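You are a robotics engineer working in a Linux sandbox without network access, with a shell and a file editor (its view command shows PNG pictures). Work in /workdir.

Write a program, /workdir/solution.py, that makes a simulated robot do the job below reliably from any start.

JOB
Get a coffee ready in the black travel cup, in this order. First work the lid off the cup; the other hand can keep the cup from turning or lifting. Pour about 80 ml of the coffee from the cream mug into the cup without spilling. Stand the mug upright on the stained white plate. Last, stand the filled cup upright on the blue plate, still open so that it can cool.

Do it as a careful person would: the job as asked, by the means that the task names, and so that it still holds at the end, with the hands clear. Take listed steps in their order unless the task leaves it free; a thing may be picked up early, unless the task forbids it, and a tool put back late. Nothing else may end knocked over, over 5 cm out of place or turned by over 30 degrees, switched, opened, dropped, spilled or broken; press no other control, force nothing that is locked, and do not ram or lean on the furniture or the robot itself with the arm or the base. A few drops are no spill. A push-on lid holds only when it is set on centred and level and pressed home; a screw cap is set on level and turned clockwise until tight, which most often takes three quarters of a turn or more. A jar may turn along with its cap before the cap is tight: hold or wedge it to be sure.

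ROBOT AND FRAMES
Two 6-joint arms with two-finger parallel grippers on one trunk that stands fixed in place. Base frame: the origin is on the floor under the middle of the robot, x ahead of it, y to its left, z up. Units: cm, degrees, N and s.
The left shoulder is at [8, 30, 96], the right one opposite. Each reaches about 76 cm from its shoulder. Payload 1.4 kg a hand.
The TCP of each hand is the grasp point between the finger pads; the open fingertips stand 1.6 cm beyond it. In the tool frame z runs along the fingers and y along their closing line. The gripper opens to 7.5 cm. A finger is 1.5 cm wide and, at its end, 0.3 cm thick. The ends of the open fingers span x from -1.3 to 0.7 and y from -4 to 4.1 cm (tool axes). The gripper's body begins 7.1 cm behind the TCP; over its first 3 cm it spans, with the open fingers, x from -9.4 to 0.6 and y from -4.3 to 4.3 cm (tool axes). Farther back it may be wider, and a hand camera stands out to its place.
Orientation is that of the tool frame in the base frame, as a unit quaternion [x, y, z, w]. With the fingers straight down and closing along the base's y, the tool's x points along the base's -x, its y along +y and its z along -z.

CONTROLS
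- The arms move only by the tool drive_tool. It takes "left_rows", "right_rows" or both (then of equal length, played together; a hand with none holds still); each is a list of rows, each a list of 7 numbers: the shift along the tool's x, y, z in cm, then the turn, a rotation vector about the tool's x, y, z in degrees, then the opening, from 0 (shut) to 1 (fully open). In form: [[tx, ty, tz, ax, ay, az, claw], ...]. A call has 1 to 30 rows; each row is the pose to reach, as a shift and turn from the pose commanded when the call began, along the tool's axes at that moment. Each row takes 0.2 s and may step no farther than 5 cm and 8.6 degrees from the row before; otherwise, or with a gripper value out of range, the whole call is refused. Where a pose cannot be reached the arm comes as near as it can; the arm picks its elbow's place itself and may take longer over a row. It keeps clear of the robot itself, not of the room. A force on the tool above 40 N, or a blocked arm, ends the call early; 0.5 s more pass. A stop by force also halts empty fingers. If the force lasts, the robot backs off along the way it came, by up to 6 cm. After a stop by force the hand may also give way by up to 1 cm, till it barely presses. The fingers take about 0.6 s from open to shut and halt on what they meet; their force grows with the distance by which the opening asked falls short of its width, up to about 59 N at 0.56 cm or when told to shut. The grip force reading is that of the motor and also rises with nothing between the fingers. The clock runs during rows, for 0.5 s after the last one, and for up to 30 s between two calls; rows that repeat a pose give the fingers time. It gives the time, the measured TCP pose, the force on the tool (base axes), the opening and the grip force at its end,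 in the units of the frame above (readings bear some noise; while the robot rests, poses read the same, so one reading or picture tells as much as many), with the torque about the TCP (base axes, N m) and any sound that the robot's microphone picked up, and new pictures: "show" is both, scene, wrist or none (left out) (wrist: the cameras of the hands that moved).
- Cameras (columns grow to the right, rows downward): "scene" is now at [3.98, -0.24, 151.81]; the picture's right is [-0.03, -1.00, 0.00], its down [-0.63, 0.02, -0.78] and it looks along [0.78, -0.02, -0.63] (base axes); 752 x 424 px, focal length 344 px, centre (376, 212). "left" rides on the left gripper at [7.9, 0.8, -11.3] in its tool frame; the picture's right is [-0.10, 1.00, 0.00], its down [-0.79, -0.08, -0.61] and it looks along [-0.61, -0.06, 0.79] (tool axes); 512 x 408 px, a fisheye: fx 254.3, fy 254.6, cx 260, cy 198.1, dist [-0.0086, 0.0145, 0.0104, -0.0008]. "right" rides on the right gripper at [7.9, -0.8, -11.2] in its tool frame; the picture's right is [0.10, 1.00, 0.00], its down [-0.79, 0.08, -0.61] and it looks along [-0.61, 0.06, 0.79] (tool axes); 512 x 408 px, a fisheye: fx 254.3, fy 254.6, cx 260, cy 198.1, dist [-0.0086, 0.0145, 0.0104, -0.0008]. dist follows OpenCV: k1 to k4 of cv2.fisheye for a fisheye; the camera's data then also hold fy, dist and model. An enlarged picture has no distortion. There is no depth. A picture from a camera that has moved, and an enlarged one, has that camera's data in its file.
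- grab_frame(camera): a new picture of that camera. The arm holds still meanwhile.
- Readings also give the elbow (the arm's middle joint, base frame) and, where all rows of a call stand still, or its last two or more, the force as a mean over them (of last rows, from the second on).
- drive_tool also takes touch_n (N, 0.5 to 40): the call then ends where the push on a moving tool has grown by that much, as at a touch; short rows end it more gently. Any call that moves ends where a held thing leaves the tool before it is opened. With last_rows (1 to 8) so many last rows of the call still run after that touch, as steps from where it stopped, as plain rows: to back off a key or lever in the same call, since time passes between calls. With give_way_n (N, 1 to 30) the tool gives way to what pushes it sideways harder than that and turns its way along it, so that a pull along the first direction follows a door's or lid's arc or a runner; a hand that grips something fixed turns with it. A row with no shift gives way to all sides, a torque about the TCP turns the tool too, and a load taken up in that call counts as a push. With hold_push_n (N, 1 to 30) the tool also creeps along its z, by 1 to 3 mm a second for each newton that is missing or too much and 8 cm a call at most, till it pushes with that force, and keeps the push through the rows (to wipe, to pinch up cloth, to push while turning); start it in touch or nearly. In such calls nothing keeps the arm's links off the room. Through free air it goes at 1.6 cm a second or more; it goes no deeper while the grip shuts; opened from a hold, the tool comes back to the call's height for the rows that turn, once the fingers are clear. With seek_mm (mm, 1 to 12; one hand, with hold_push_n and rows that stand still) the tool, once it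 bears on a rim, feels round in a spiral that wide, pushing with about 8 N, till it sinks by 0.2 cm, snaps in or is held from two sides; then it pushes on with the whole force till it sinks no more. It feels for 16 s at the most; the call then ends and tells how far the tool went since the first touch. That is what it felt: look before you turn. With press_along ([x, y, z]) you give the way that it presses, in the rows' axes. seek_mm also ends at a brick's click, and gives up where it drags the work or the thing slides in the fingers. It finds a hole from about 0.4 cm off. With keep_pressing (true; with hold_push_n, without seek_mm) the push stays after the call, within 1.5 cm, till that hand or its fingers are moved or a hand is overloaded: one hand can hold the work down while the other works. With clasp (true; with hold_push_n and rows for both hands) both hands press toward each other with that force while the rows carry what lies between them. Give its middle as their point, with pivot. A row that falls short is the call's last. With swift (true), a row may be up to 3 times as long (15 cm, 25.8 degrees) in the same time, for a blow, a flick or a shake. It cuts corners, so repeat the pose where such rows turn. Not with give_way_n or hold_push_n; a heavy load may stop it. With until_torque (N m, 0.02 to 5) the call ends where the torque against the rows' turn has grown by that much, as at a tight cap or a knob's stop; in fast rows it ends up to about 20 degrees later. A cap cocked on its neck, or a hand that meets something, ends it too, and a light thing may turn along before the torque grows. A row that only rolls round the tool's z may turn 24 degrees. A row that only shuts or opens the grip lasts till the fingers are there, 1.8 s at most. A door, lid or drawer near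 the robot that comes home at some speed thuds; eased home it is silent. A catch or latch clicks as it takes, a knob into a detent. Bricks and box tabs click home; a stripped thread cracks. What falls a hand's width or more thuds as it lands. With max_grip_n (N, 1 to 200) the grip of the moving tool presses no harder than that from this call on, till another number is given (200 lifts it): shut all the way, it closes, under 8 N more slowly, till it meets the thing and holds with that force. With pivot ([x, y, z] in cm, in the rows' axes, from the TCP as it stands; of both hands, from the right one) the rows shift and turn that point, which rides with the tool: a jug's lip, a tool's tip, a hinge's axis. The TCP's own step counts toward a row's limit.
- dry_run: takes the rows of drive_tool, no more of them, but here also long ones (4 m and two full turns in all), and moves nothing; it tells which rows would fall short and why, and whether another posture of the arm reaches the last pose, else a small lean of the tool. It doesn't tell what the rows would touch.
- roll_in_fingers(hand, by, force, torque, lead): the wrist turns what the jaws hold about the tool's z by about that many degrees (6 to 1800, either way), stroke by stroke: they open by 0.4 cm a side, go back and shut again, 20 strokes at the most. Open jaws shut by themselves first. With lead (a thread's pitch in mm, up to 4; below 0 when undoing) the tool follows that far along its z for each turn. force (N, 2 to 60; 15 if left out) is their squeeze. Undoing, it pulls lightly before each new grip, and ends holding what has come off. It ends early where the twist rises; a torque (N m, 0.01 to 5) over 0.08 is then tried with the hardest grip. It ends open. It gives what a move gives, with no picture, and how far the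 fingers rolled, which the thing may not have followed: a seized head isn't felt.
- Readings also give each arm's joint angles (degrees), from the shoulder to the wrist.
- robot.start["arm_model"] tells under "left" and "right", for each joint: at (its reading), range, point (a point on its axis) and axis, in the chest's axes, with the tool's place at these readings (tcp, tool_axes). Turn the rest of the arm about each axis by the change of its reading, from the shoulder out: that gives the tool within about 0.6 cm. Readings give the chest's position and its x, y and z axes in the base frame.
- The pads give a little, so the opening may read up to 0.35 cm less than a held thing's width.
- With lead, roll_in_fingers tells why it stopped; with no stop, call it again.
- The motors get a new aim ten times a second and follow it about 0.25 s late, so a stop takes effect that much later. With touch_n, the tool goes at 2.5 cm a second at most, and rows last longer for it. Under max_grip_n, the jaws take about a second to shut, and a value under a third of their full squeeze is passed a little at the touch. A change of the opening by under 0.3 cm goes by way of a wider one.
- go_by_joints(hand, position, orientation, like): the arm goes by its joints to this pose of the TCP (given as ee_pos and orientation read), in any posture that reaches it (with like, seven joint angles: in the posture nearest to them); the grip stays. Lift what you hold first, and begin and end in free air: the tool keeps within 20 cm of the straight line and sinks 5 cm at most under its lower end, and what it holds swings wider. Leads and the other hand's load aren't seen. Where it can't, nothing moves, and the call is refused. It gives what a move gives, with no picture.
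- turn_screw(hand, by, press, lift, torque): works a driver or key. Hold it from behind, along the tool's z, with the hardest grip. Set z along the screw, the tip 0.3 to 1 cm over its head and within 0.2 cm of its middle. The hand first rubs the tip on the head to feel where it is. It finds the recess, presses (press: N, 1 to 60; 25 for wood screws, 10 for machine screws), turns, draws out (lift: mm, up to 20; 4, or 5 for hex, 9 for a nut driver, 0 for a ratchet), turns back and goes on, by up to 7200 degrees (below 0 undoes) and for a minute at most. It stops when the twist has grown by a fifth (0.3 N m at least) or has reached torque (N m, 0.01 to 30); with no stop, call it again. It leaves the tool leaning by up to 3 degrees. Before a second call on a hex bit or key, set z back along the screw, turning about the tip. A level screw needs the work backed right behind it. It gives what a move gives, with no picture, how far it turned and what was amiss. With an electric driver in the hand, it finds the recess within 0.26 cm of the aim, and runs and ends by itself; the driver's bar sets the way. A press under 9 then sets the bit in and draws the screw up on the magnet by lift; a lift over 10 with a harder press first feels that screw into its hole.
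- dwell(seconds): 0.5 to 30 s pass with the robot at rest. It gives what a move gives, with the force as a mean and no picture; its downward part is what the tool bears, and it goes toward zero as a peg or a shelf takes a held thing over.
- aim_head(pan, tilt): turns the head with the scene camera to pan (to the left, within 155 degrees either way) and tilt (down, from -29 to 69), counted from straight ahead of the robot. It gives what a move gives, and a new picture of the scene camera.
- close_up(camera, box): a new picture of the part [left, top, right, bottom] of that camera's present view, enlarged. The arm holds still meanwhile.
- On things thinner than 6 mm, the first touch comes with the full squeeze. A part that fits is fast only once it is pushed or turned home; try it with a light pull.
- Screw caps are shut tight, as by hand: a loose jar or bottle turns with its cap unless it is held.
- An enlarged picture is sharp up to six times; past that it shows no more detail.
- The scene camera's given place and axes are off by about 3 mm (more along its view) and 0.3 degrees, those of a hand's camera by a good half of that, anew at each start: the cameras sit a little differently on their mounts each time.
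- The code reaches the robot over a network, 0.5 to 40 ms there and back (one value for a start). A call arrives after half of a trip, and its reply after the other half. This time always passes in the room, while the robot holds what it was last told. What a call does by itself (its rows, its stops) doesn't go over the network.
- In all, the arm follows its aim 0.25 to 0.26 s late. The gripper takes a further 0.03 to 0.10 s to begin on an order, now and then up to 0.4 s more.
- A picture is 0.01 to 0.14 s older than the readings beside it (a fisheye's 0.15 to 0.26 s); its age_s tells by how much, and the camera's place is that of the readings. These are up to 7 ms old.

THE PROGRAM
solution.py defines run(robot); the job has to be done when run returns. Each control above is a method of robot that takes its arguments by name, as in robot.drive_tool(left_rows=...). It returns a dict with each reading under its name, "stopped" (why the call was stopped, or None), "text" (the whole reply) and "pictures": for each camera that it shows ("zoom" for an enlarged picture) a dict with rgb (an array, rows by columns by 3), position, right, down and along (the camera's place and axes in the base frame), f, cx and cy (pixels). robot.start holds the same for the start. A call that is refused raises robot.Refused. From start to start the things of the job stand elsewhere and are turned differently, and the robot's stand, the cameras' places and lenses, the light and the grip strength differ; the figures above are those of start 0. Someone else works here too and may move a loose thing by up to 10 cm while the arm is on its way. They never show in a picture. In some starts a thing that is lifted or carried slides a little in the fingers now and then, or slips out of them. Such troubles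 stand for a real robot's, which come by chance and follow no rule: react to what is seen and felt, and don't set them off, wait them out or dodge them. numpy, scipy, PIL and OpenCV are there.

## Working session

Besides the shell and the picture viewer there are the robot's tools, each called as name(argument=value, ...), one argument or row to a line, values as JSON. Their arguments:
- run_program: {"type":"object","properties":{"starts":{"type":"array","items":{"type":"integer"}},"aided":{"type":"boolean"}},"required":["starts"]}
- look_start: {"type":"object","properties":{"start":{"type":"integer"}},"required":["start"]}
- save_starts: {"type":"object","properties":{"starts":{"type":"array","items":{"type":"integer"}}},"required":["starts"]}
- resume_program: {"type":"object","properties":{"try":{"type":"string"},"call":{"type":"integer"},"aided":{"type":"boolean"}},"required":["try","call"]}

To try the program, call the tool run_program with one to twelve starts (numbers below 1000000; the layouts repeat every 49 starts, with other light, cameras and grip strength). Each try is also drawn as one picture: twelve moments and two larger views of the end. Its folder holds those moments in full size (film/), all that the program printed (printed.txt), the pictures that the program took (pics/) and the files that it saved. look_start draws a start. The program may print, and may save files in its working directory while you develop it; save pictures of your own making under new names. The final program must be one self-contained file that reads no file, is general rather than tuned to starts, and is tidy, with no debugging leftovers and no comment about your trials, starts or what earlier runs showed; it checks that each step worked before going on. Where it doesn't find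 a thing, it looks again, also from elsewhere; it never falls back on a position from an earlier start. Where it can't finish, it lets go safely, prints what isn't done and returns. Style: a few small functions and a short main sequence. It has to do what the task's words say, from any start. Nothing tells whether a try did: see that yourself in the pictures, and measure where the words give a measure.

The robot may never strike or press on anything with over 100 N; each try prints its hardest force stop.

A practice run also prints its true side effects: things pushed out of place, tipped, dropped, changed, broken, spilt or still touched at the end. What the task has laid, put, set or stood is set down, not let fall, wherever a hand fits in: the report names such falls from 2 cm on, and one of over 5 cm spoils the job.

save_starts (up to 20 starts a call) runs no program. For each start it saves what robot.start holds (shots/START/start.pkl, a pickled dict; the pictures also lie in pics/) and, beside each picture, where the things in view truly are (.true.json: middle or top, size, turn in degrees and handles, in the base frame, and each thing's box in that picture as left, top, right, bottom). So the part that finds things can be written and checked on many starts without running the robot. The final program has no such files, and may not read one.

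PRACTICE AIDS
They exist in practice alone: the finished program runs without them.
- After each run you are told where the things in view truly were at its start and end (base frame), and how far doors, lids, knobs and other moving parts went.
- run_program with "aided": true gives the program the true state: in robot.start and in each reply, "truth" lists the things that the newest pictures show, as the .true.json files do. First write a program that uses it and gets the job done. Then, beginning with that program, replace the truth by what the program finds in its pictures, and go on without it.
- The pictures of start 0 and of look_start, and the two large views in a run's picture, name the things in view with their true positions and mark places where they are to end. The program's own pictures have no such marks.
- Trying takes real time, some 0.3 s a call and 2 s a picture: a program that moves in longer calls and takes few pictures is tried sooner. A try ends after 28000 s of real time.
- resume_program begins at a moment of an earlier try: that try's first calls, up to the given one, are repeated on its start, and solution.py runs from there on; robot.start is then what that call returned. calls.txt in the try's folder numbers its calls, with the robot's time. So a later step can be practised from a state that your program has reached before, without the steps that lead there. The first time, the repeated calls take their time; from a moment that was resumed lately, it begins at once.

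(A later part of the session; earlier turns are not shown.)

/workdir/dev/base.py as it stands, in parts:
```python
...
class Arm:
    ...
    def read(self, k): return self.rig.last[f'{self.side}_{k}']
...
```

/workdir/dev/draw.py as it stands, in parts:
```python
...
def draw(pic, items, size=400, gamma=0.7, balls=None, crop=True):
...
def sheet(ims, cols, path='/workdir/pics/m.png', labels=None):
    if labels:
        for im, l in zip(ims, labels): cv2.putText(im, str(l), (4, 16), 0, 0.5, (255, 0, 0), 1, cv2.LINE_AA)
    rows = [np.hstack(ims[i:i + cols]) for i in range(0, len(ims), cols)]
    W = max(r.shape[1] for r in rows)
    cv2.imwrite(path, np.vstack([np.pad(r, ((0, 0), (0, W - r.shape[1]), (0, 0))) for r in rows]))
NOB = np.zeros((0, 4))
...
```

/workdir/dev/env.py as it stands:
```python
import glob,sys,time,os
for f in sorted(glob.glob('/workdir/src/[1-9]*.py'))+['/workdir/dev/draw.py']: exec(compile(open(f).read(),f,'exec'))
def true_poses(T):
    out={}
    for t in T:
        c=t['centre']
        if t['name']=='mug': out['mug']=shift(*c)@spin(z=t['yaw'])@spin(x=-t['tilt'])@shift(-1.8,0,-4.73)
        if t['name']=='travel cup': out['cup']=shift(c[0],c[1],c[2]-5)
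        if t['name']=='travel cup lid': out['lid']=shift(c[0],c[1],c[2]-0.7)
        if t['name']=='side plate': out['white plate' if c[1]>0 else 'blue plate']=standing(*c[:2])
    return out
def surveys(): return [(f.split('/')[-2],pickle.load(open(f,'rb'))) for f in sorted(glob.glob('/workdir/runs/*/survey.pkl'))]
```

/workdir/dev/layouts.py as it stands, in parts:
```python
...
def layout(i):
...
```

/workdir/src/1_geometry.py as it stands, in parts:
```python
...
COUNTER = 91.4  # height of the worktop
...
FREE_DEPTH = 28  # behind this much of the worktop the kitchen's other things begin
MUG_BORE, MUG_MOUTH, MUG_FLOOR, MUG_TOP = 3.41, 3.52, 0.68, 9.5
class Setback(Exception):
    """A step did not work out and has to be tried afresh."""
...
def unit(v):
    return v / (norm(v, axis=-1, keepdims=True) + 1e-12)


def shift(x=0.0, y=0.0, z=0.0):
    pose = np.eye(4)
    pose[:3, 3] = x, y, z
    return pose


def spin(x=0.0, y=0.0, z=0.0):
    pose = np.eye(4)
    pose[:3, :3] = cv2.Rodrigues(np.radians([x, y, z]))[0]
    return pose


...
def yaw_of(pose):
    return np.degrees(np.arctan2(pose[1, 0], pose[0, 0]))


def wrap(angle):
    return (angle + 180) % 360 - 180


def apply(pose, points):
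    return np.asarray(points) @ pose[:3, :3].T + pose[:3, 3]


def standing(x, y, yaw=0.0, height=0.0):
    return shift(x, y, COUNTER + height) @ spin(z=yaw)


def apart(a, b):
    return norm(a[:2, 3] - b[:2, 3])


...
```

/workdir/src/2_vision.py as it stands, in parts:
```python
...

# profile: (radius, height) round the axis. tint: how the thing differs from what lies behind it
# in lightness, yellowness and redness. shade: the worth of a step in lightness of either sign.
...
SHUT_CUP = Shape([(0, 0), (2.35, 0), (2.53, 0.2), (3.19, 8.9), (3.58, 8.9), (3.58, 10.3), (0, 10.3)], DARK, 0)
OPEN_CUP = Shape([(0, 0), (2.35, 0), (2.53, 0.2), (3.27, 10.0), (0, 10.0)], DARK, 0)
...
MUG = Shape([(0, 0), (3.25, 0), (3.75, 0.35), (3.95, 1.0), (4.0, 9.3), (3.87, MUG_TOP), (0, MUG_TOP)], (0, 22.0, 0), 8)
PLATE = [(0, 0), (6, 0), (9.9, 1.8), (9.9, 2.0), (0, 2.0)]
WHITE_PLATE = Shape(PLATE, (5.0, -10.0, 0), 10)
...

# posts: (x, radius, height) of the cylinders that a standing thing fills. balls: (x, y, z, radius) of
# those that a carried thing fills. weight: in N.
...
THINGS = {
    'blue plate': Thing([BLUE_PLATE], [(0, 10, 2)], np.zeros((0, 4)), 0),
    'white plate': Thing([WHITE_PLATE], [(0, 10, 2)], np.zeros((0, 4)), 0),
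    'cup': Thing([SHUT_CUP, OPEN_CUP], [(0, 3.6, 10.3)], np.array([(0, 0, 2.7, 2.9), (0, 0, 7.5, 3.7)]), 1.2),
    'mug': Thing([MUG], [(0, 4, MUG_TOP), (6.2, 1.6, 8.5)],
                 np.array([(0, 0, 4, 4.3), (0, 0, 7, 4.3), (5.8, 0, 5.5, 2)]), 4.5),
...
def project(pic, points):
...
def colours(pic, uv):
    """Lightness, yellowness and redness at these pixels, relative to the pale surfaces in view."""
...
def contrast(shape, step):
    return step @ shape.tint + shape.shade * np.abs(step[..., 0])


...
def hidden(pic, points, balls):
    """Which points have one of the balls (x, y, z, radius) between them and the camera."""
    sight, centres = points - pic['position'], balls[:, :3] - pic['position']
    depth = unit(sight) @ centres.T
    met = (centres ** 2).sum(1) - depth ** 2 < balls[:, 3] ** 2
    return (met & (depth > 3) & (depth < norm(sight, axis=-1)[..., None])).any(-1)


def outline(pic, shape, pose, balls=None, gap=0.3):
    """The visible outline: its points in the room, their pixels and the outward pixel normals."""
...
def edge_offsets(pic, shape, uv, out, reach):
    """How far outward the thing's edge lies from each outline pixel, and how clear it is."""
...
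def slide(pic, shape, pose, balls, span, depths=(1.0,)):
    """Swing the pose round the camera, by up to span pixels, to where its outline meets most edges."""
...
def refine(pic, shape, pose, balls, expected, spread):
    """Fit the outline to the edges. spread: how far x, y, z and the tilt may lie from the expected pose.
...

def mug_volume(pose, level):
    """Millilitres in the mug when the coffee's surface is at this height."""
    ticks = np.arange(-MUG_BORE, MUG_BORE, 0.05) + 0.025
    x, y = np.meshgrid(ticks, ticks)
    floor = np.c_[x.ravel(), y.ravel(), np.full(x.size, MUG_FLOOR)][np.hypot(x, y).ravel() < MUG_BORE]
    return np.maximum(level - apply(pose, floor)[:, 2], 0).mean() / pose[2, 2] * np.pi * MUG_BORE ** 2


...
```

View /workdir/pics/m.png

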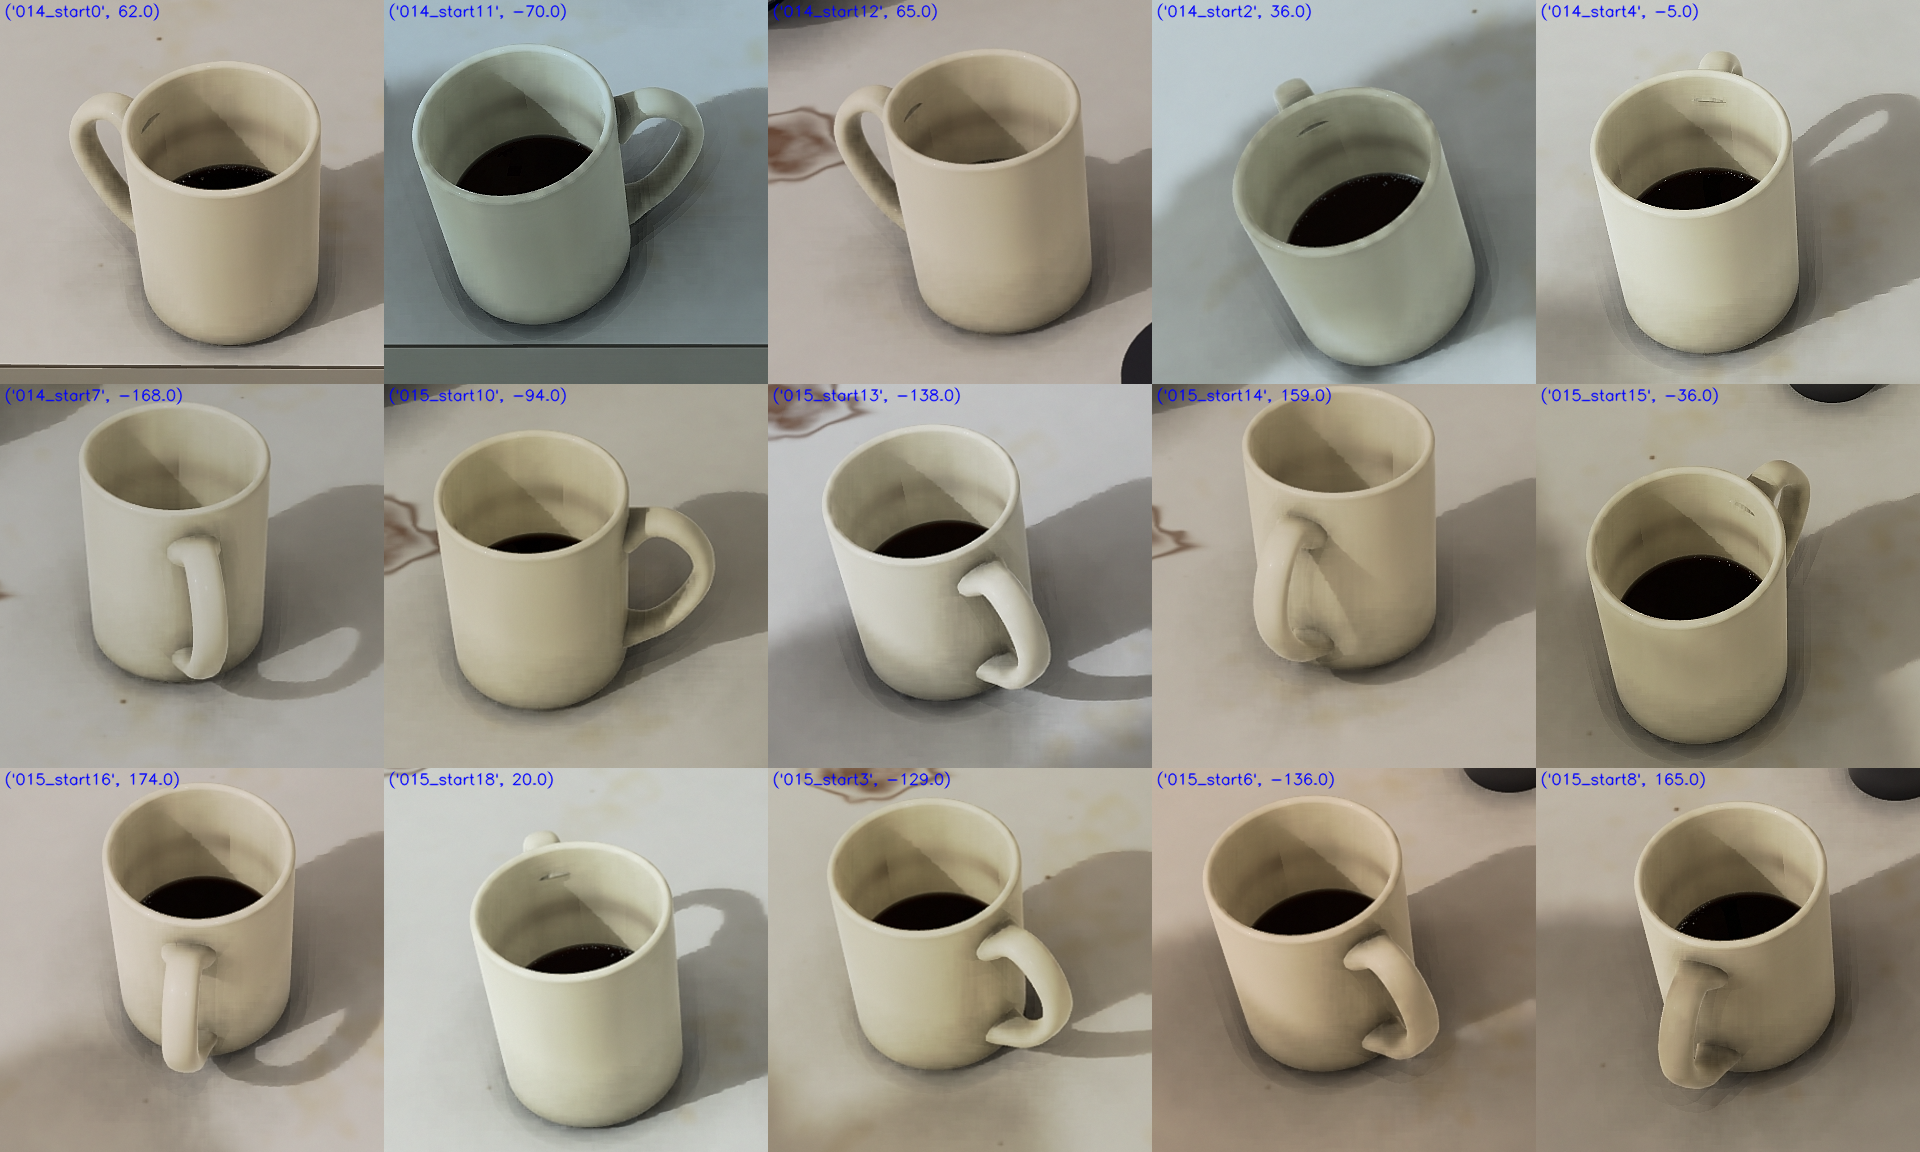

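View /workdir/pics/n.png

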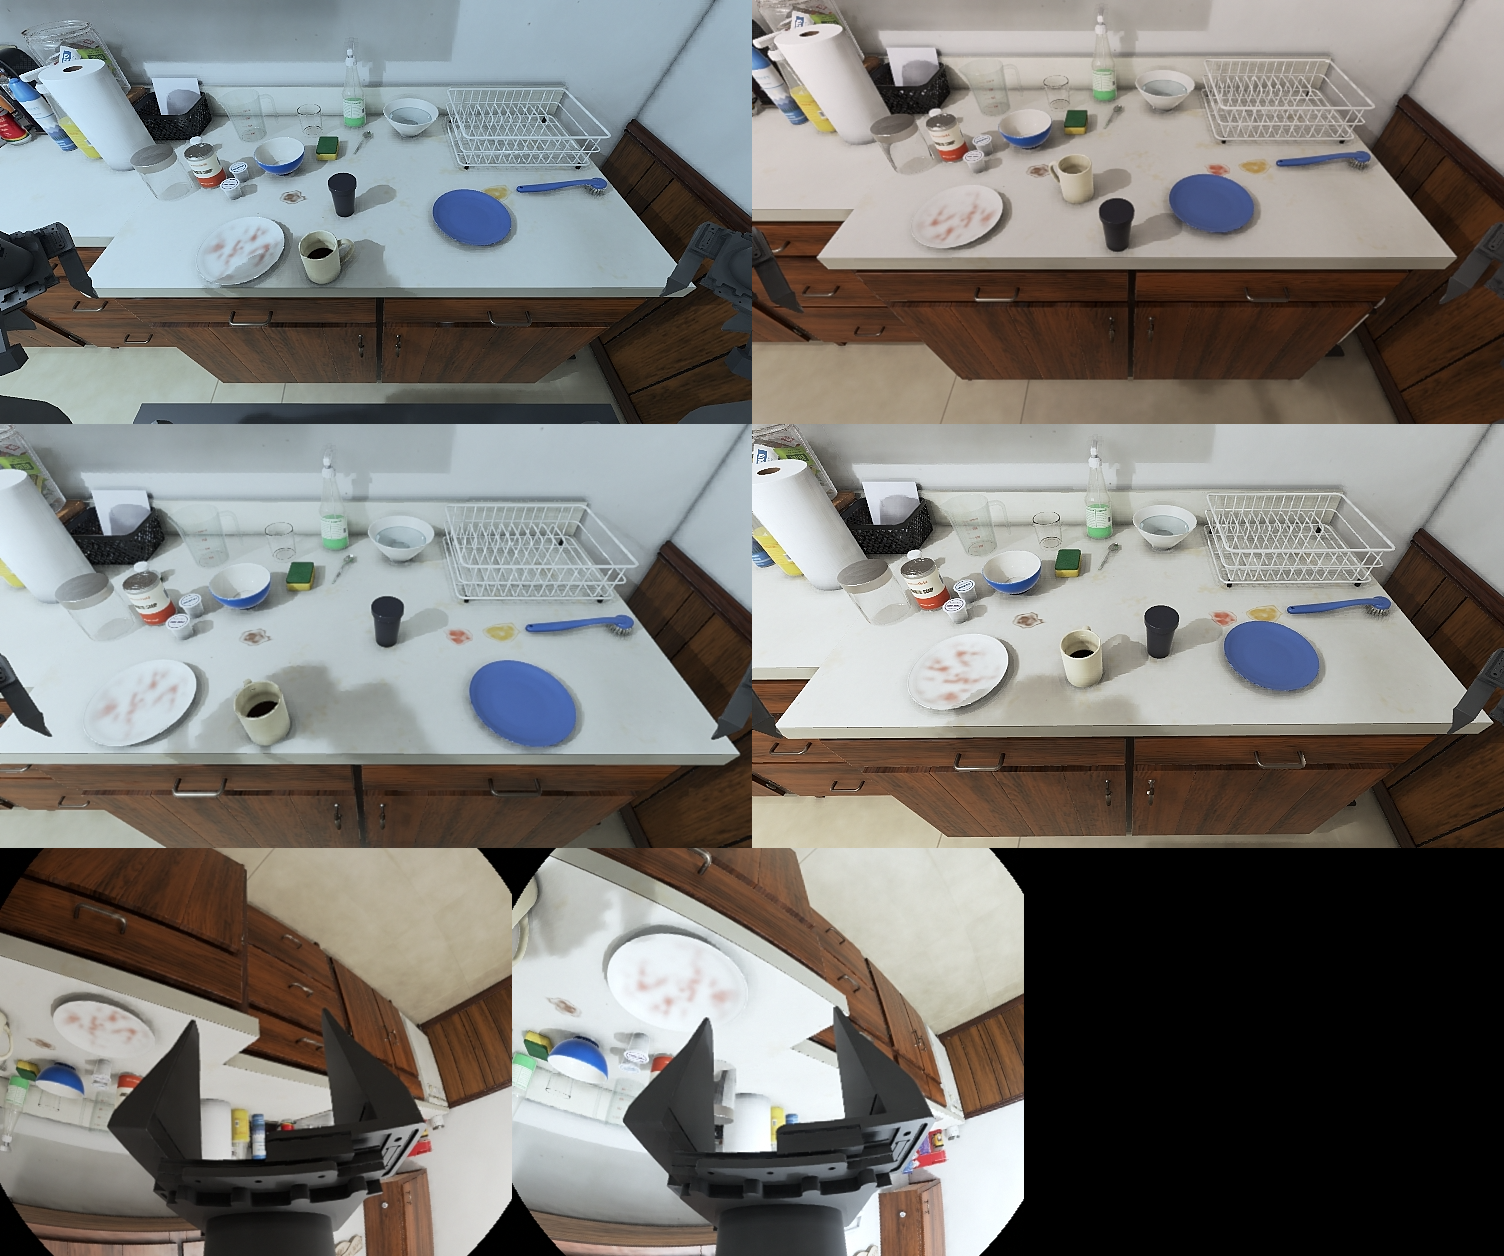

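```bash
cd /workdir; python - <<'E'
s=open('/workdir/src/2_vision.py').read()
s=s[:s.index('def mug_volume')]
s+='''def worktop_edge(pic):
    """The x of the worktop's front, which shows as the farthest step from dark cabinets to pale."""
    x, y = np.meshgrid(np.arange(20, 66, 0.25), np.arange(-40, 40), indexing='ij')
    light = np.median(colours(pic, project(pic, np.dstack([x, y, 0 * x + COUNTER - 3.8])))[..., 0], 1)
    dark = np.flatnonzero(light < -0.75)
    if not len(dark):
        raise Setback("the worktop's edge is not in sight")
    return x[dark[-1], 0]


def scan(pic, shape, edge, balls, count=3):
    """The places on the worktop where a thing of this shape most likely stands."""
    moves = np.array(list(product(np.arange(-4, 4, 0.4), np.arange(-4, 4, 0.4), [0])))
    found = []
    for x, y in product(edge + np.arange(5, FREE_DEPTH + 10, 8), range(-56, 57, 8)):
        points, _, out = outline(pic, shape, standing(x, y), balls, 0.25 * np.max(shape.profile, 0)[0])
        if len(points) > 12:
            uv = project(pic, points + moves[:, None])
            score = np.tanh(contrast(shape, colours(pic, uv - 1.7 * out) - colours(pic, uv + 1.7 * out)) / 2).mean(1)
            found.append((score.max(), shift(*moves[score.argmax()]) @ standing(x, y)))
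    places = []
    for _, pose in sorted(found, key=lambda hit: -hit[0]):
        if all(apart(pose, other) > 4 for other in places):
            places.append(pose)
    return places[:count]


def handle_edges(pic, mug):
    """How clearly the picture shows the two sides of the handle of a mug in this pose."""
    bow = np.linspace(0, len(HANDLE) - 1, 40)
    bow = np.stack([np.interp(bow, range(len(HANDLE)), c) for c in np.transpose(HANDLE)], 1)
    sight = unit(apply(inv(mug), pic['position']) - bow)
    across = unit(np.cross(np.gradient(bow, axis=0), sight))
    sides = []
    for out in (across, -across):
        points = bow + unit(out * HANDLE_HALF) * HANDLE_HALF
        ray = points[:, None] + sight[:, None] * np.arange(0, 14, 0.3)[:, None]
        free = ((norm(ray[..., :2], axis=-1) > 4.2) | (ray[..., 2] > MUG_TOP + 0.2)).all(1)
        uv = project(pic, apply(mug, points[:, None] + out[:, None] * np.arange(-0.25, 0.26, 0.05)[:, None]))
        step = colours(pic, uv[:, :-4]) - colours(pic, uv[:, 4:])
        sides.append((np.tanh(np.maximum(contrast(MUG, step), 8 * np.abs(step[..., 0])).max(1)) @ free, free.sum()))
    return np.prod([total / (count + 3) for total, count in sides])


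def with_handle(pic, mug):
    return max((mug @ spin(z=yaw) for yaw in np.arange(-180, 180, 1.5)), key=lambda pose: handle_edges(pic, pose))


'''
s=s.replace("PLATE = [(0, 0), (6","""HANDLE = [(4.4, 0, 7.75), (5.4, 0, 7.9), (6.3, 0, 7.6), (6.95, 0, 6.8), (7.15, 0, 5.7), (6.75, 0, 4.2), (5.7, 0, 2.9),
          (4.4, 0, 2.1)]
HANDLE_HALF = np.array([0.47, 0.7, 0.47])
PLATE = [(0, 0), (6""")
open('/workdir/src/2_vision.py','w').write(s)
E
cat > dev/v1.py <<'E'
exec(open('/workdir/dev/env.py').read())
sys.path.insert(0,'/workdir/dev'); from layouts import layout
ims=[]
for n,s in surveys():
    T=true_poses(s['truth']); w=s['wide']; t0=time.time(); e=worktop_edge(w)
    print(n,'edge',round(e-layout(int(n.split('start')[1]))['edge'],2),end=' | ')
    for name in ('blue plate','white plate','cup','mug'):
        sh=THINGS[name].shapes[0]; c=scan(w,sh,e,NOB)
        r=[refine(w,sh,p,NOB,p,(1,1,0.02,0.05)) for p in c]
        print(name[0],(c[0]-T[name])[:2,3].round(1),(r[0][0]-T[name])[:2,3].round(1),np.array([x[1] for x in r]),end=' | ')
    z=s['mug']; P,q=refine(z,MUG,slide(z,MUG,c[0],NOB,18),NOB,c[0],(1,1,0.02,0.05)); P=with_handle(z,P)
    sc=np.array([handle_edges(z,P@spin(z=a)) for a in range(0,360,2)])
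    print('\n     zoom',(P-T['mug'])[:2,3].round(1),round(q,2),'yaw',round(wrap(yaw_of(P)-yaw_of(T['mug']))),sc[0].round(2),sc[8:-8].max().round(2),end=' ')
    ims.append(draw(z,[(MUG,P),apply(P,HANDLE)],380,1))
    z=s['travel cup']
    for sh in (SHUT_CUP,OPEN_CUP):
        P,q=refine(z,sh,slide(z,sh,T['cup'],NOB,18),NOB,T['cup'],(1,1,0.02,0.05)); print((P-T['cup'])[:2,3].round(1),round(q,2),end=' ')
    print(round(time.time()-t0,1))
sheet(ims,5)
E
python dev/v1.py
```

```text
014_start0 edge -0.55 | b [-0.1 -0.4] [-0.3 -0.3] [1.   0.19 0.2 ] | w [  3.8 -69.8] [  3.7 -69.7] [1.   0.84 0.45] | c [-0.1 -0.1] [-0.2 -0.1] [1.   0.27 0.26] | m [33.6 40.4] [33.8 40.4] [0.84 0.94 0.47] | 
     zoom [33.6 40.4] 0.0 yaw 157 0.0 0.0 [-0.1 -0.1] 0.8 [-0.4 -0. ] 0.59 1.7
014_start11 edge 0.45 | b [ 0.9 -0.4] [ 1.  -0.3] [1.   0.19 0.17] | w [ 11.4 -57. ] [ 11.5 -56.9] [0.99 0.73 0.65] | c [0.8 0.4] [0.9 0.2] [1.   0.21 0.54] | m [0.8 0.1] [0.8 0.3] [0.99 0.87 0.55] | 
     zoom [0.7 0.2] 0.61 yaw 1 0.81 0.5 [1.1 0.3] 0.69 [0.7 0.2] 0.58 1.7
014_start12 edge -0.05 | b [ 0.2 -0.1] [0.2 0. ] [1.   0.16 0.19] | w [  4.5 -59.1] [  4.5 -59. ] [1.   0.82 0.54] | c [0.4 0.2] [0.2 0. ] [0.99 0.34 0.34] | m [-0.2  0. ] [-0.3  0. ] [0.91 0.84 0.42] | 
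     zoom [0.3 0.1] 0.72 yaw 0 0.75 0.31 [0.3 0.1] 0.79 [0.9 0.2] 0.34 1.5
014_start2 edge -0.8 | b [-0.7 -0.2] [-0.7 -0.1] [1.   0.15 0.17] | w [ -0.7 -74.3] [ -0.7 -74.2] [1.   0.73 0.47] | c [-1.  -0.1] [-1.  -0.2] [0.97 0.46 1.  ] | m [-0.3 -0.1] [-0.4 -0.2] [0.84 0.78 0.47] | 
     zoom [-0.5 -0.2] 0.71 yaw -1 0.62 0.26 [-1.  -0.2] 0.76 [-0.2 -0.2] 0.42 1.9
014_start4 edge 0.2 | b [0.8 0.5] [0.8 0.5] [1.   0.18 0.17] | w [  4.6 -65.7] [  4.6 -65.7] [1.   0.82 0.58] | c [0.5 0.9] [0.5 0.7] [1.   0.54 0.38] | m [0.4 0.7] [0.3 0.8] [0.94 0.85 0.47] | 
     zoom [0.4 0.8] 0.64 yaw -134 0.32 0.22 [0.7 0.7] 0.74 [0.4 0.8] 0.58 1.4
014_start7 edge -0.05 | b [0.2 0.4] [-0.1  0.5] [0.95 0.18 0.17] | w [ 14. -56.] [ 13.4 -56. ] [1.   0.82 0.42] | c [0.  0.4] [0.1 0.3] [1.   0.34 0.29] | m [11.9 38.1] [12.1 38.1] [0.87 0.59 0.85] | 
     zoom [11.9 38.1] 0.0 yaw -57 0.35 0.25 [0.  0.4] 0.67 [0.7 0.2] 0.4 1.1
015_start10 edge -0.05 | b [0. 0.] [-0.   0.1] [1.   0.18 0.13] | w [  3.9 -63.7] [  3.9 -63.6] [1.   0.83 0.5 ] | c [ 0.2 -0.1] [-0.1 -0.1] [0.9  0.4  0.31] | m [15.6 34. ] [16.  34.3] [0.91 0.9  0.47] | 
     zoom [15.6 34. ] 0.0 yaw -104 0.05 0.05 [-0. -0.] 0.7 [ 0.6 -0.1] 0.35 1.1
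015_start13 edge -1.05 | b [-0.9  0. ] [-1.   0.1] [1.   0.18 0.19] | w [  5.5 -60.9] [  5.4 -60.8] [1.   0.58 0.79] | c [-1. -0.] [-1.1  0. ] [0.95 0.44 0.41] | m [22.4 36. ] [22.8 36.2] [0.86 0.88 0.47] | 
     zoom [22.4 36. ] 0.0 yaw -30 0.0 0.0 [-1.  0.] 0.62 [-0.4 -0. ] 0.44 2.2
015_start14 edge 0.2 | b [0.6 0.3] [0.6 0.4] [1.  1.  0.2] | w [  3.8 -67.7] [  3.8 -67.6] [1.   0.81 0.47] | c [0.5 0.5] [0.6 0.5] [1.   0.35 0.31] | m [16.8 39.2] [17.5 39.7] [0.86 0.48 0.86] | 
     zoom [16.8 39.2] 0.0 yaw -34 0.06 0.04 [0.8 0.5] 0.67 [0.5 0.5] 0.52 1.4
015_start15 edge -0.8 | b [-0.3  0.1] [-0.3  0.2] [1.   0.27 0.19] | w [  6.9 -54.4] [  6.9 -54.3] [1.   0.84 0.43] | c [-0.4  0.2] [-0.5  0.2] [1.   0.25 0.43] | m [-0.2  0.4] [-0.   0.3] [0.79 0.78 0.58] | 
     zoom [-0.3  0.2] 0.61 yaw 0 0.7 0.25 [-0.4  0.3] 0.81 [0.3 0.4] 0.36 1.4
015_start16 edge -0.3 | b [0.3 0. ] [ 0.3 -0.1] [1.   0.18 0.18] | w [ 11.3 -65.3] [ 11.3 -65.4] [1.   0.72 0.54] | c [ 0.4 -0.2] [ 0.  -0.1] [0.98 0.28 0.31] | m [25.8 36.4] [25.9 36.6] [0.88 0.52 0.85] | 
     zoom [25.8 36.4] 0.0 yaw 110 0.0 0.0 [ 0.1 -0.1] 0.79 [ 0.8 -0.2] 0.35 1.4
015_start18 edge -0.55 | b [-0.5  0.1] [-0.5  0. ] [1.   0.19 0.22] | w [  9.6 -55.4] [  9.3 -55.5] [1.   0.8  0.55] | c [-0.4 -0.1] [-0.4  0.1] [0.98 0.36 0.29] | m [30.4 39.2] [30.4 39.2] [0.86 0.89 0.51] | 
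     zoom [30.4 39.2] 0.0 yaw -137 0.0 0.0 [-0.2  0.1] 0.75 [ 0.4 -0. ] 0.33 1.4
015_start3 edge -0.3 | b [-0.   0.2] [-0.1  0.3] [1.   0.18 0.14] | w [ -4.2 -70.1] [ -4.3 -70. ] [1.   0.74 0.49] | c [-0.4  0.2] [-0.4  0.1] [1.   0.31 0.28] | m [23.9 30.5] [24.3 30.9] [0.79 0.52 0.36] | 
     zoom [23.9 30.5] 0.0 yaw -135 0.0 0.0 [-0.4  0.1] 0.72 [0.3 0. ] 0.46 1.4
015_start6 edge -0.55 | b [-0.5 -0.1] [-0.3 -0. ] [1.   0.23 0.18] | w [  2.1 -60.4] [  2.2 -60.4] [1.   0.76 0.49] | c [-0.2  0.2] [-0.4 -0. ] [1.   0.39 0.55] | m [27.5 36.9] [28.  37.3] [0.76 0.79 0.54] | 
     zoom [27.5 36.9] 0.0 yaw -74 0.0 0.0 [-0.2  0. ] 0.8 [0.5 0.2] 0.35 1.5
015_start8 edge -0.8 | b [-0.4  0.5] [-0.5  0.4] [1.   0.17 0.16] | w [  0.9 -63.3] [  0.8 -63.4] [1.   0.47 0.75] | c [-1.3  0.2] [-1.1  0. ] [1.   0.42 0.36] | m [27.2 40.3] [27.2 40.2] [0.81 0.89 0.51] | 
     zoom [27.2 40.3] 0.0 yaw 9 0.0 0.0 [-1.1  0.1] 0.63 [-0.5  0.2] 0.5 1.3
```

View /workdir/pics/m.png

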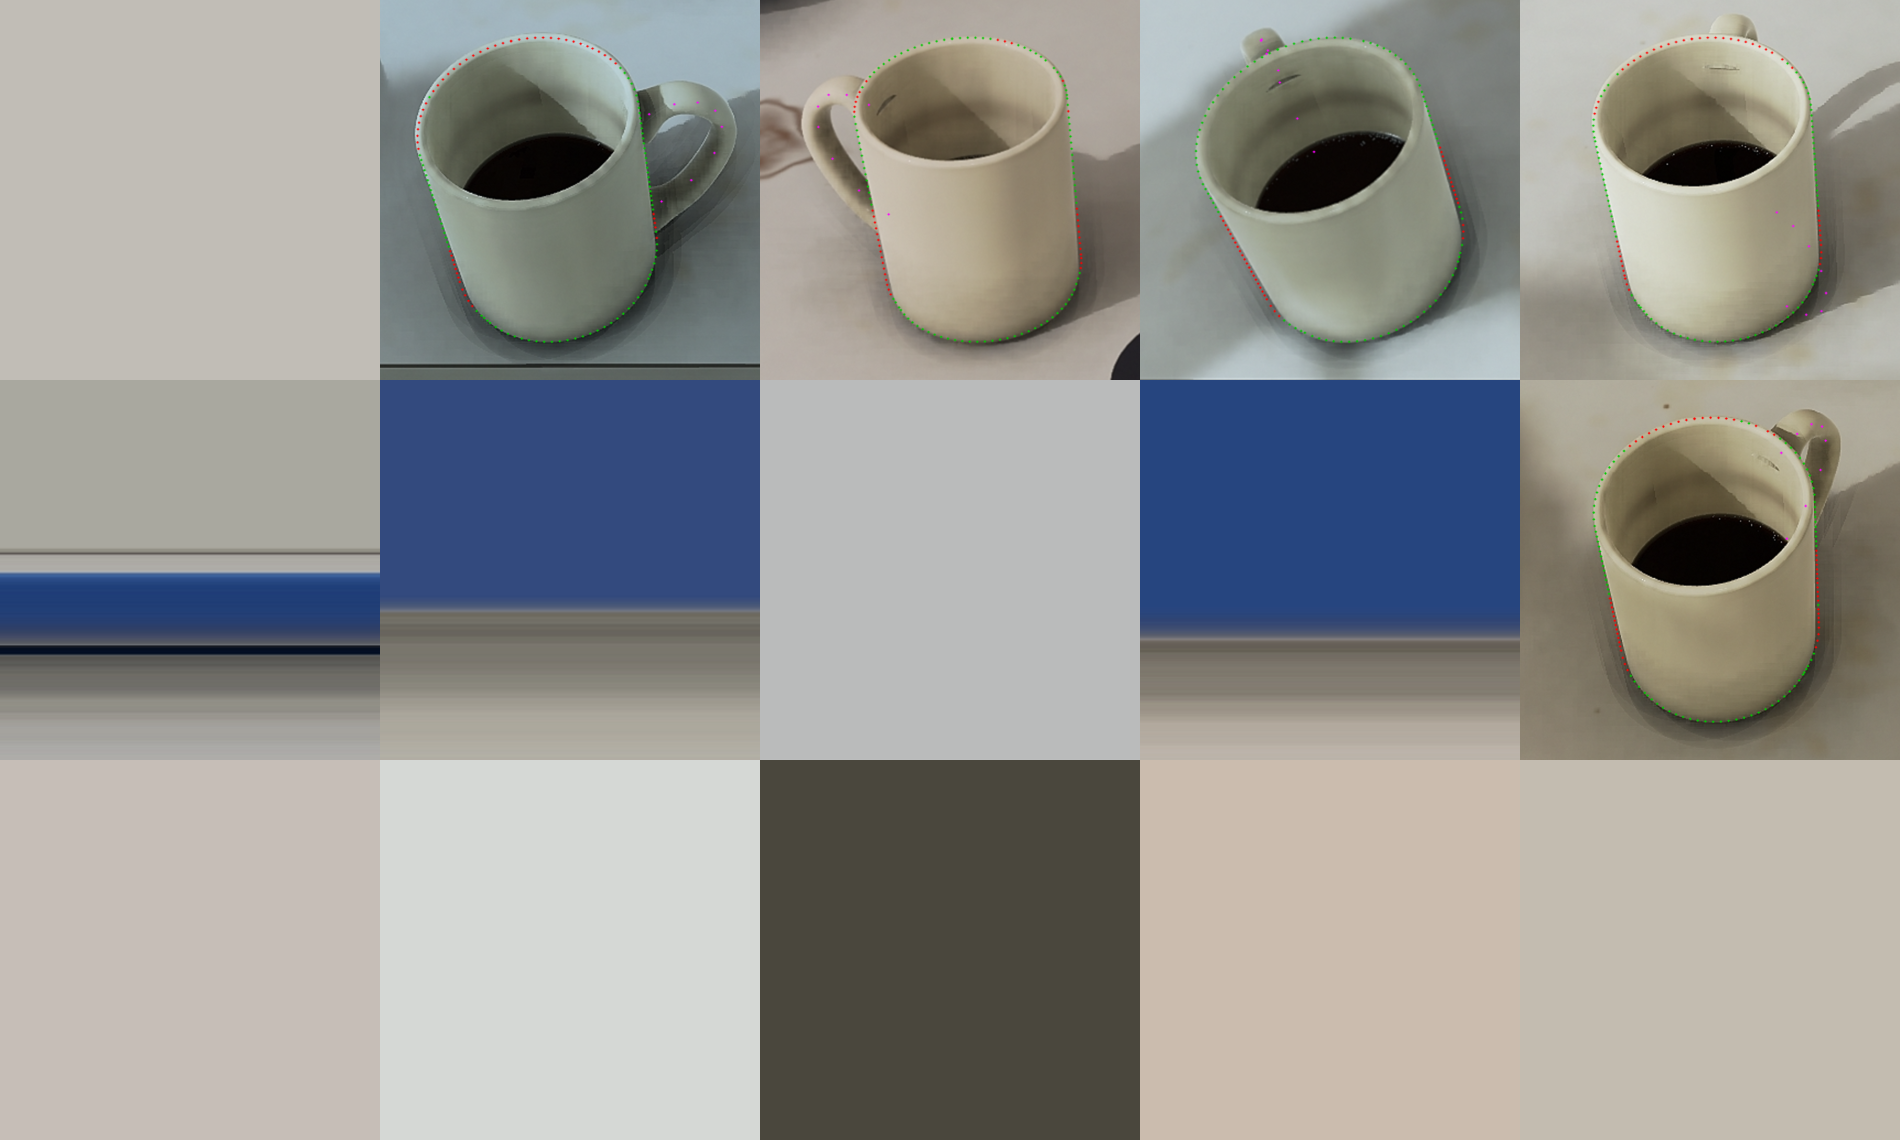

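```bash
cd /workdir; cat > dev/v2.py <<'E'
exec(open('/workdir/dev/env.py').read())
C={};res={}
for n,s in surveys():
    T=true_poses(s['truth']); w=s['wide']
    for name in ('blue plate','white plate','cup','mug'):
        sh=THINGS[name].shapes[0]; P,q=refine(w,sh,slide(w,sh,T[name],NOB,3),NOB,T[name],(1,1,0.02,0.05))
        _,uv,out=outline(w,sh,P); c=uv.mean(0); inner=np.vstack([c+(uv-c)*k for k in (0.8,0.55)])
        col=colours(w,inner); C.setdefault(name,[]).append(np.r_[np.median(col,0),np.percentile(col,10,0),np.percentile(col,90,0)])
    off=None
    for key,name,sh in (('travel cup','cup',SHUT_CUP),('mug','mug',MUG)):
        z=s[key]; P,q=refine(z,sh,slide(z,sh,T[name],NOB,24),NOB,T[name],(1,1,1,0.3)); print(name,(P-T[name])[:3,3],round(q,2),end=' ')
        pts,uv,out=outline(z,sh,P,NOB); o,cl=edge_offsets(z,sh,uv,out,4); L=apply(inv(P),pts)
        for l,oo,c,p in zip(L,o,cl,pts):
            if c>0.3: res.setdefault((name,round(l[2],2) if any(abs(l[2]-zz)<1e-3 for r,zz in sh.profile) else int(l[2])+0.5,round(np.hypot(*l[:2]),1)),[]).append(oo/z['f']*norm(p-z['position']))
    print()
for k,v in C.items(): print(k,np.min(v,0),'\n   ',np.max(v,0))
for k in sorted(res): print(k[0],float(k[1]),float(k[2]),len(res[k]),round(np.median(res[k]),2),end=' | ')
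E
python dev/v2.py
```

```text
cup [-0.77  0.05  0.51] 0.9 mug [ 0.5   0.07 -0.77] 0.81 
cup [0.12 0.09 0.74] 0.83 mug [0.24 0.11 0.75] 0.75 
cup [-0.04  0.05  0.27] 0.82 mug [0.09 0.06 0.25] 0.72 
cup [-0.8  -0.2  -0.14] 0.8 mug [-0.51 -0.22  0.04] 0.72 
cup [-0.25  0.84  0.77] 0.85 mug [ 0.76  0.9  -0.54] 0.86 
cup [ 0.09  0.34 -0.09] 0.68 mug [ 0.27  0.27 -0.14] 0.68 
cup [-0.11 -0.01  0.08] 0.69 mug [ 0.18 -0.15 -0.13] 0.73 
cup [-1.15  0.04  0.15] 0.59 mug [-0.59  0.04 -0.31] 0.72 
cup [-0.12  0.63  0.72] 0.78 mug [-0.03  0.63  0.97] 0.61 
cup [-0.48  0.28  0.04] 0.81 mug [-0.41  0.24  0.13] 0.74 
cup [-0.2   0.    0.27] 0.72 mug [ 0.11 -0.14  0.05] 0.7 
cup [-0.91  0.13  0.59] 0.62 mug [ 0.32  0.26 -0.71] 0.86 
cup [-0.27  0.08 -0.12] 0.78 mug [ 0.19 -0.06 -0.22] 0.7 
cup [-0.69 -0.    0.35] 0.84 mug [ 0.32  0.17 -0.84] 0.79 
cup [-0.53  0.15 -0.53] 0.78 mug [-0.41 -0.   -0.38] 0.61 
blue plate [-0.68 -0.39 -0.19 -0.81 -0.4  -0.2  -0.66 -0.38 -0.18] 
    [-0.58 -0.35 -0.16 -0.62 -0.36 -0.17 -0.53 -0.34 -0.15]
white plate [-0.07 -0.02 -0.   -0.22 -0.03 -0.01  0.1  -0.01  0.04] 
    [ 0.15  0.04  0.04  0.11 -0.    0.    0.19  0.05  0.1 ]
cup [-1.12 -0.07  0.   -1.18 -0.1  -0.01 -0.96 -0.02  0.01] 
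    [-0.96 -0.03  0.03 -1.03 -0.06  0.02 -0.79  0.02  0.03]
mug [-0.24  0.1   0.02 -0.66  0.02 -0.   -0.04  0.15  0.05] 
    [-0.01  0.13  0.06 -0.21  0.1   0.03  0.15  0.19  0.08]
cup 0.0 2.3 16 0.04 | cup 0.0 2.4 16 0.05 | cup 0.2 2.5 312 0.03 | cup 0.5 2.5 16 0.03 | cup 0.5 2.6 44 -0.0 | cup 1.5 2.6 60 -0.03 | cup 1.5 2.7 30 -0.05 | cup 2.5 2.7 90 -0.04 | cup 3.5 2.7 30 -0.04 | cup 3.5 2.8 90 -0.04 | cup 4.5 2.8 30 -0.02 | cup 4.5 2.9 60 -0.02 | cup 5.5 2.9 60 -0.02 | cup 5.5 3.0 30 -0.03 | cup 6.5 3.0 120 -0.03 | cup 7.5 3.1 48 -0.03 | cup 8.9 3.6 210 -0.07 | cup 9.5 3.6 90 -0.05 | cup 10.3 3.6 585 0.0 | cup 10.5 3.6 30 -0.03 | mug 0.35 3.7 200 0.01 | mug 0.35 3.8 205 0.01 | mug 0.5 3.8 28 0.01 | mug 0.5 3.9 27 -0.0 | mug 1.0 3.9 58 -0.06 | mug 1.0 4.0 87 -0.07 | mug 1.5 4.0 90 -0.11 | mug 2.5 4.0 117 -0.1 | mug 3.5 4.0 87 -0.08 | mug 4.5 4.0 87 -0.07 | mug 5.5 4.0 89 -0.06 | mug 6.5 4.0 120 -0.04 | mug 7.5 4.0 90 -0.02 | mug 8.5 4.0 90 -0.02 | mug 9.3 4.0 290 0.01 | mug 9.5 3.9 378 0.0 | mug 9.5 4.0 30 -0.0 | 
```

```bash
cd /workdir; python - <<'E'
s=open('/workdir/src/2_vision.py').read()
a=s.index("# profile: (radius"); b=s.index("# posts: (x, radius")
s=s[:a]+'''# profile: (radius, height) round the axis. colour: lightness, yellowness and redness beside the worktop's.
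# tint: the worth of a step in these at the outline. shade: that of a step in lightness of either sign.
Shape = namedtuple('Shape', 'profile colour tint shade')
BLACK = (-1.05, -0.05, 0.01), (-3.0, 0, 0), 0
SHUT_CUP = Shape([(0, 0), (2.37, 0), (2.53, 0.2), (3.16, 8.9), (3.54, 8.9), (3.56, 10.3), (0, 10.3)], *BLACK)
OPEN_CUP = Shape([(0, 0), (2.37, 0), (2.53, 0.2), (3.25, 10.0), (0, 10.0)], *BLACK)
LID = Shape([(0, 0), (3.54, 0), (3.56, 1.4), (0, 1.4)], *BLACK)
MUG = Shape([(0, 0), (3.25, 0), (3.72, 0.35), (3.84, 1.0), (3.97, 9.3), (3.86, MUG_TOP), (3.63, MUG_TOP),
             (MUG_MOUTH, 9.3), (MUG_BORE, MUG_FLOOR), (0, MUG_FLOOR)], (-0.12, 0.125, 0.04), (0, 22.0, 0), 8)
HANDLE = [(4.4, 0, 7.9), (5.4, 0, 8.1), (6.35, 0, 7.75), (7.0, 0, 6.9), (7.2, 0, 5.7), (6.8, 0, 4.2), (5.75, 0, 2.85),
          (4.4, 0, 2.0)]
HANDLE_HALF = np.array([0.47, 0.7, 0.47])
PLATE = [(0, 0), (6, 0), (9.9, 1.8), (9.9, 2.0), (0, 2.0)]
WHITE_PLATE = Shape(PLATE, (0, 0, 0.025), (5.0, -10.0, 0), 10)
BLUE_PLATE = Shape(PLATE, (-0.65, -0.37, -0.18), (-1.0, -4.0, -3.0), 0)

'''+s[b:]
a=s.index("def scan("); b=s.index("def handle_edges")
s=s[:a]+'''def likeness(pic, shape, pose):
    """The share of what lies inside the outline that has the thing's colour."""
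    uv = outline(pic, shape, pose)[1]
    inner = np.vstack([uv.mean(0) + (uv - uv.mean(0)) * k for k in (0.6, 0.8)])
    return np.mean(norm((colours(pic, inner) - shape.colour) / [0.55, 0.08, 0.07], axis=1) < 1)


def scan(pic, shape, edge, balls):
    """The place on the worktop where a thing of this shape most likely stands, or None."""
    moves = np.array(list(product(np.arange(-4, 4, 0.4), np.arange(-4, 4, 0.4), [0])))
    found = [(0.2, None)]
    for x, y in product(edge + np.arange(5, FREE_DEPTH + 10, 8), range(-56, 57, 8)):
        points, _, out = outline(pic, shape, standing(x, y), None, 0.15 * np.max(shape.profile, 0)[0])
        uv, free = project(pic, points + moves[:, None]), ~hidden(pic, points + moves[:, None], balls)
        edges = np.tanh(contrast(shape, colours(pic, uv - 1.7 * out) - colours(pic, uv + 1.7 * out)) / 2)
        score = (edges * free).sum(1) / np.maximum(free.sum(1), 0.6 * len(points))
        pose = shift(*moves[score.argmax()]) @ standing(x, y)
        found.append((score.max() * likeness(pic, shape, pose), pose))
    if DEBUG is not None: DEBUG.append(found)
    return max(found, key=lambda hit: hit[0])[1]


'''+s[b:]
s=s.replace("    return np.prod([total / (count + 3) for total, count in sides])","    return min((total - 0.45 * count) / np.sqrt(count + 1) for total, count in sides)")
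open('/workdir/src/2_vision.py','w').write(s)
E
cat > dev/v1.py <<'E'
exec(open('/workdir/dev/env.py').read())
ims=[];DEBUG=[]
for n,s in surveys():
    T=true_poses(s['truth']); w=s['wide']; t0=time.time(); e=worktop_edge(w)
    print(n[4:],end=' ')
    for name in ('blue plate','white plate','cup','mug'):
        sh=THINGS[name].shapes[0]; c=scan(w,sh,e,NOB); f=DEBUG[-1][1:]
        print(name[0],np.array([apart(c,T[name]),max(h[0] for h in f),max(h[0] for h in f if apart(h[1],T[name])>8)]),end=' ')
    z=s['mug']; P,q=refine(z,MUG,slide(z,MUG,c,NOB,18),NOB,c,(1,1,0.5,0.3)); P=with_handle(z,P)
    sc=np.array([handle_edges(z,P@spin(z=a)) for a in range(0,360,2)])
    print('| zoom',(P-T['mug'])[:3,3].round(1),round(q,2),'yaw',round(wrap(yaw_of(P)-yaw_of(T['mug']))),sc[0].round(2),sc[8:-8].max().round(2),end=' ')
    ims.append(draw(z,[(MUG,P),apply(P,HANDLE)],380,1))
    z=s['travel cup']
    for sh in (SHUT_CUP,OPEN_CUP):
        P,q=refine(z,sh,slide(z,sh,T['cup'],NOB,18),NOB,T['cup'],(1,1,0.5,0.3)); print((P-T['cup'])[:3,3].round(1) if sh is SHUT_CUP else '',round(q,2),end=' ')
    print()
sheet(ims,5)
E
python dev/v1.py
```

```text
start0 b [0.43 0.68 0.02] w [0.25 0.6  0.45] c [0.11 0.84 0.01] m [0.41 0.5  0.15] | zoom [-0.7 -0.   0.6] 0.88 yaw 1 2.52 0.64 [-0.9  0.1  0.6] 0.98  0.58 
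start11 b [0.94 0.72 0.02] w [0.59 0.53 0.45] c [0.94 0.84 0.07] m [0.77 0.6  0.16] | zoom [0.1 0.  0.9] 0.94 yaw 0 3.3 1.69 [-0.1  0.1  0.9] 0.93  0.57 
start12 b [0.27 0.7  0.04] w [0.34 0.59 0.46] c [0.4  0.79 0.06] m [0.21 0.52 0.14] | zoom [-0.1  0.   0.4] 0.9 yaw 1 2.75 0.42 [-0.1  0.   0.3] 0.92  0.4 
start2 b [0.73 0.68 0.03] w [0.42 0.51 0.39] c [1.   0.79 0.05] m [0.92 0.61 0.05] | zoom [-0.6 -0.3  0.2] 0.98 yaw -1 1.89 0.37 [-0.9 -0.2 -0. ] 0.85  0.53 
start4 b [0.94 0.73 0.03] w [0.73 0.6  0.44] c [1.03 0.81 0.03] m [0.84 0.45 0.2 ] | zoom [-0.   0.7  0.5] 0.83 yaw 2 0.86 0.79 [-0.2  0.9  0.8] 0.96  0.6 
start7 b [0.43 0.65 0.03] w [0.05 0.59 0.47] c [0.4  0.77 0.03] m [0.17 0.43 0.16] | zoom [ 0.5  0.3 -0.6] 0.76 yaw 1 2.34 0.63 [ 0.1  0.4 -0. ] 0.84  0.51 
start10 b [0.05 0.73 0.03] w [0.36 0.56 0.5 ] c [0.27 0.79 0.03] m [0.55 0.51 0.19] | zoom [ 0.  -0.2  0. ] 0.9 yaw 0 3.34 1.55 [-0.1  0.   0.1] 0.84  0.48 
start13 b [0.95 0.73 0.03] w [1.07 0.58 0.48] c [0.95 0.76 0.07] m [1.25 0.6  0.1 ] | zoom [-0.8 -0.1 -0. ] 0.86 yaw 0 2.56 1.15 [-1.2  0.   0.2] 0.72  0.44 
start14 b [0.67 0.68 0.03] w [1.49 0.57 0.45] c [1.03 0.81 0.07] m [1.48 0.48 0.15] | zoom [0.6 0.7 0.4] 0.68 yaw -2 2.01 0.97 [-0.1  0.6  0.7] 0.89  0.56 
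start15 b [0.32 0.74 0.03] w [0.5  0.51 0.46] c [0.45 0.85 0.03] m [1.04 0.64 0.25] | zoom [-0.5  0.2  0.3] 0.94 yaw 0 2.11 0.44 [-0.9  0.3  0.4] 0.92  0.36 
start16 b [0.3  0.7  0.04] w [0.14 0.5  0.4 ] c [0.45 0.79 0.05] m [0.45 0.48 0.18] | zoom [-0.1 -0.2  0.3] 0.91 yaw 0 2.0 0.77 [-0.2  0.   0.3] 0.88  0.38 
start18 b [0.46 0.72 0.03] w [0.4 0.6 0.5] c [0.36 0.77 0.04] m [0.36 0.51 0.15] | zoom [-0.6  0.1  0.5] 0.93 yaw -155 0.65 0.23 [-0.8  0.1  0.5] 0.83  0.34 
start3 b [0.2  0.7  0.04] w [0.54 0.53 0.42] c [0.45 0.8  0.01] m [0.33 0.31 0.28] | zoom [ 0.  -0.1 -0.1] 0.82 yaw 0 3.27 1.55 [-0.3  0.1 -0.1] 0.9  0.55 
start6 b [0.46 0.71 0.03] w [0.25 0.55 0.42] c [0.32 0.82 0.07] m [0.6  0.52 0.16] | zoom [-0.6 -0.1  0.5] 0.86 yaw -2 2.49 1.08 [-0.7 -0.   0.4] 0.94  0.56 
start8 b [0.64 0.7  0.04] w [0.71 0.54 0.47] c [0.92 0.83 0.05] m [1.25 0.59 0.21] | zoom [-0.6 -0.  -0.2] 0.87 yaw 0 1.79 0.81 [-0.8  0.1 -0.3] 0.86  0.55 
```

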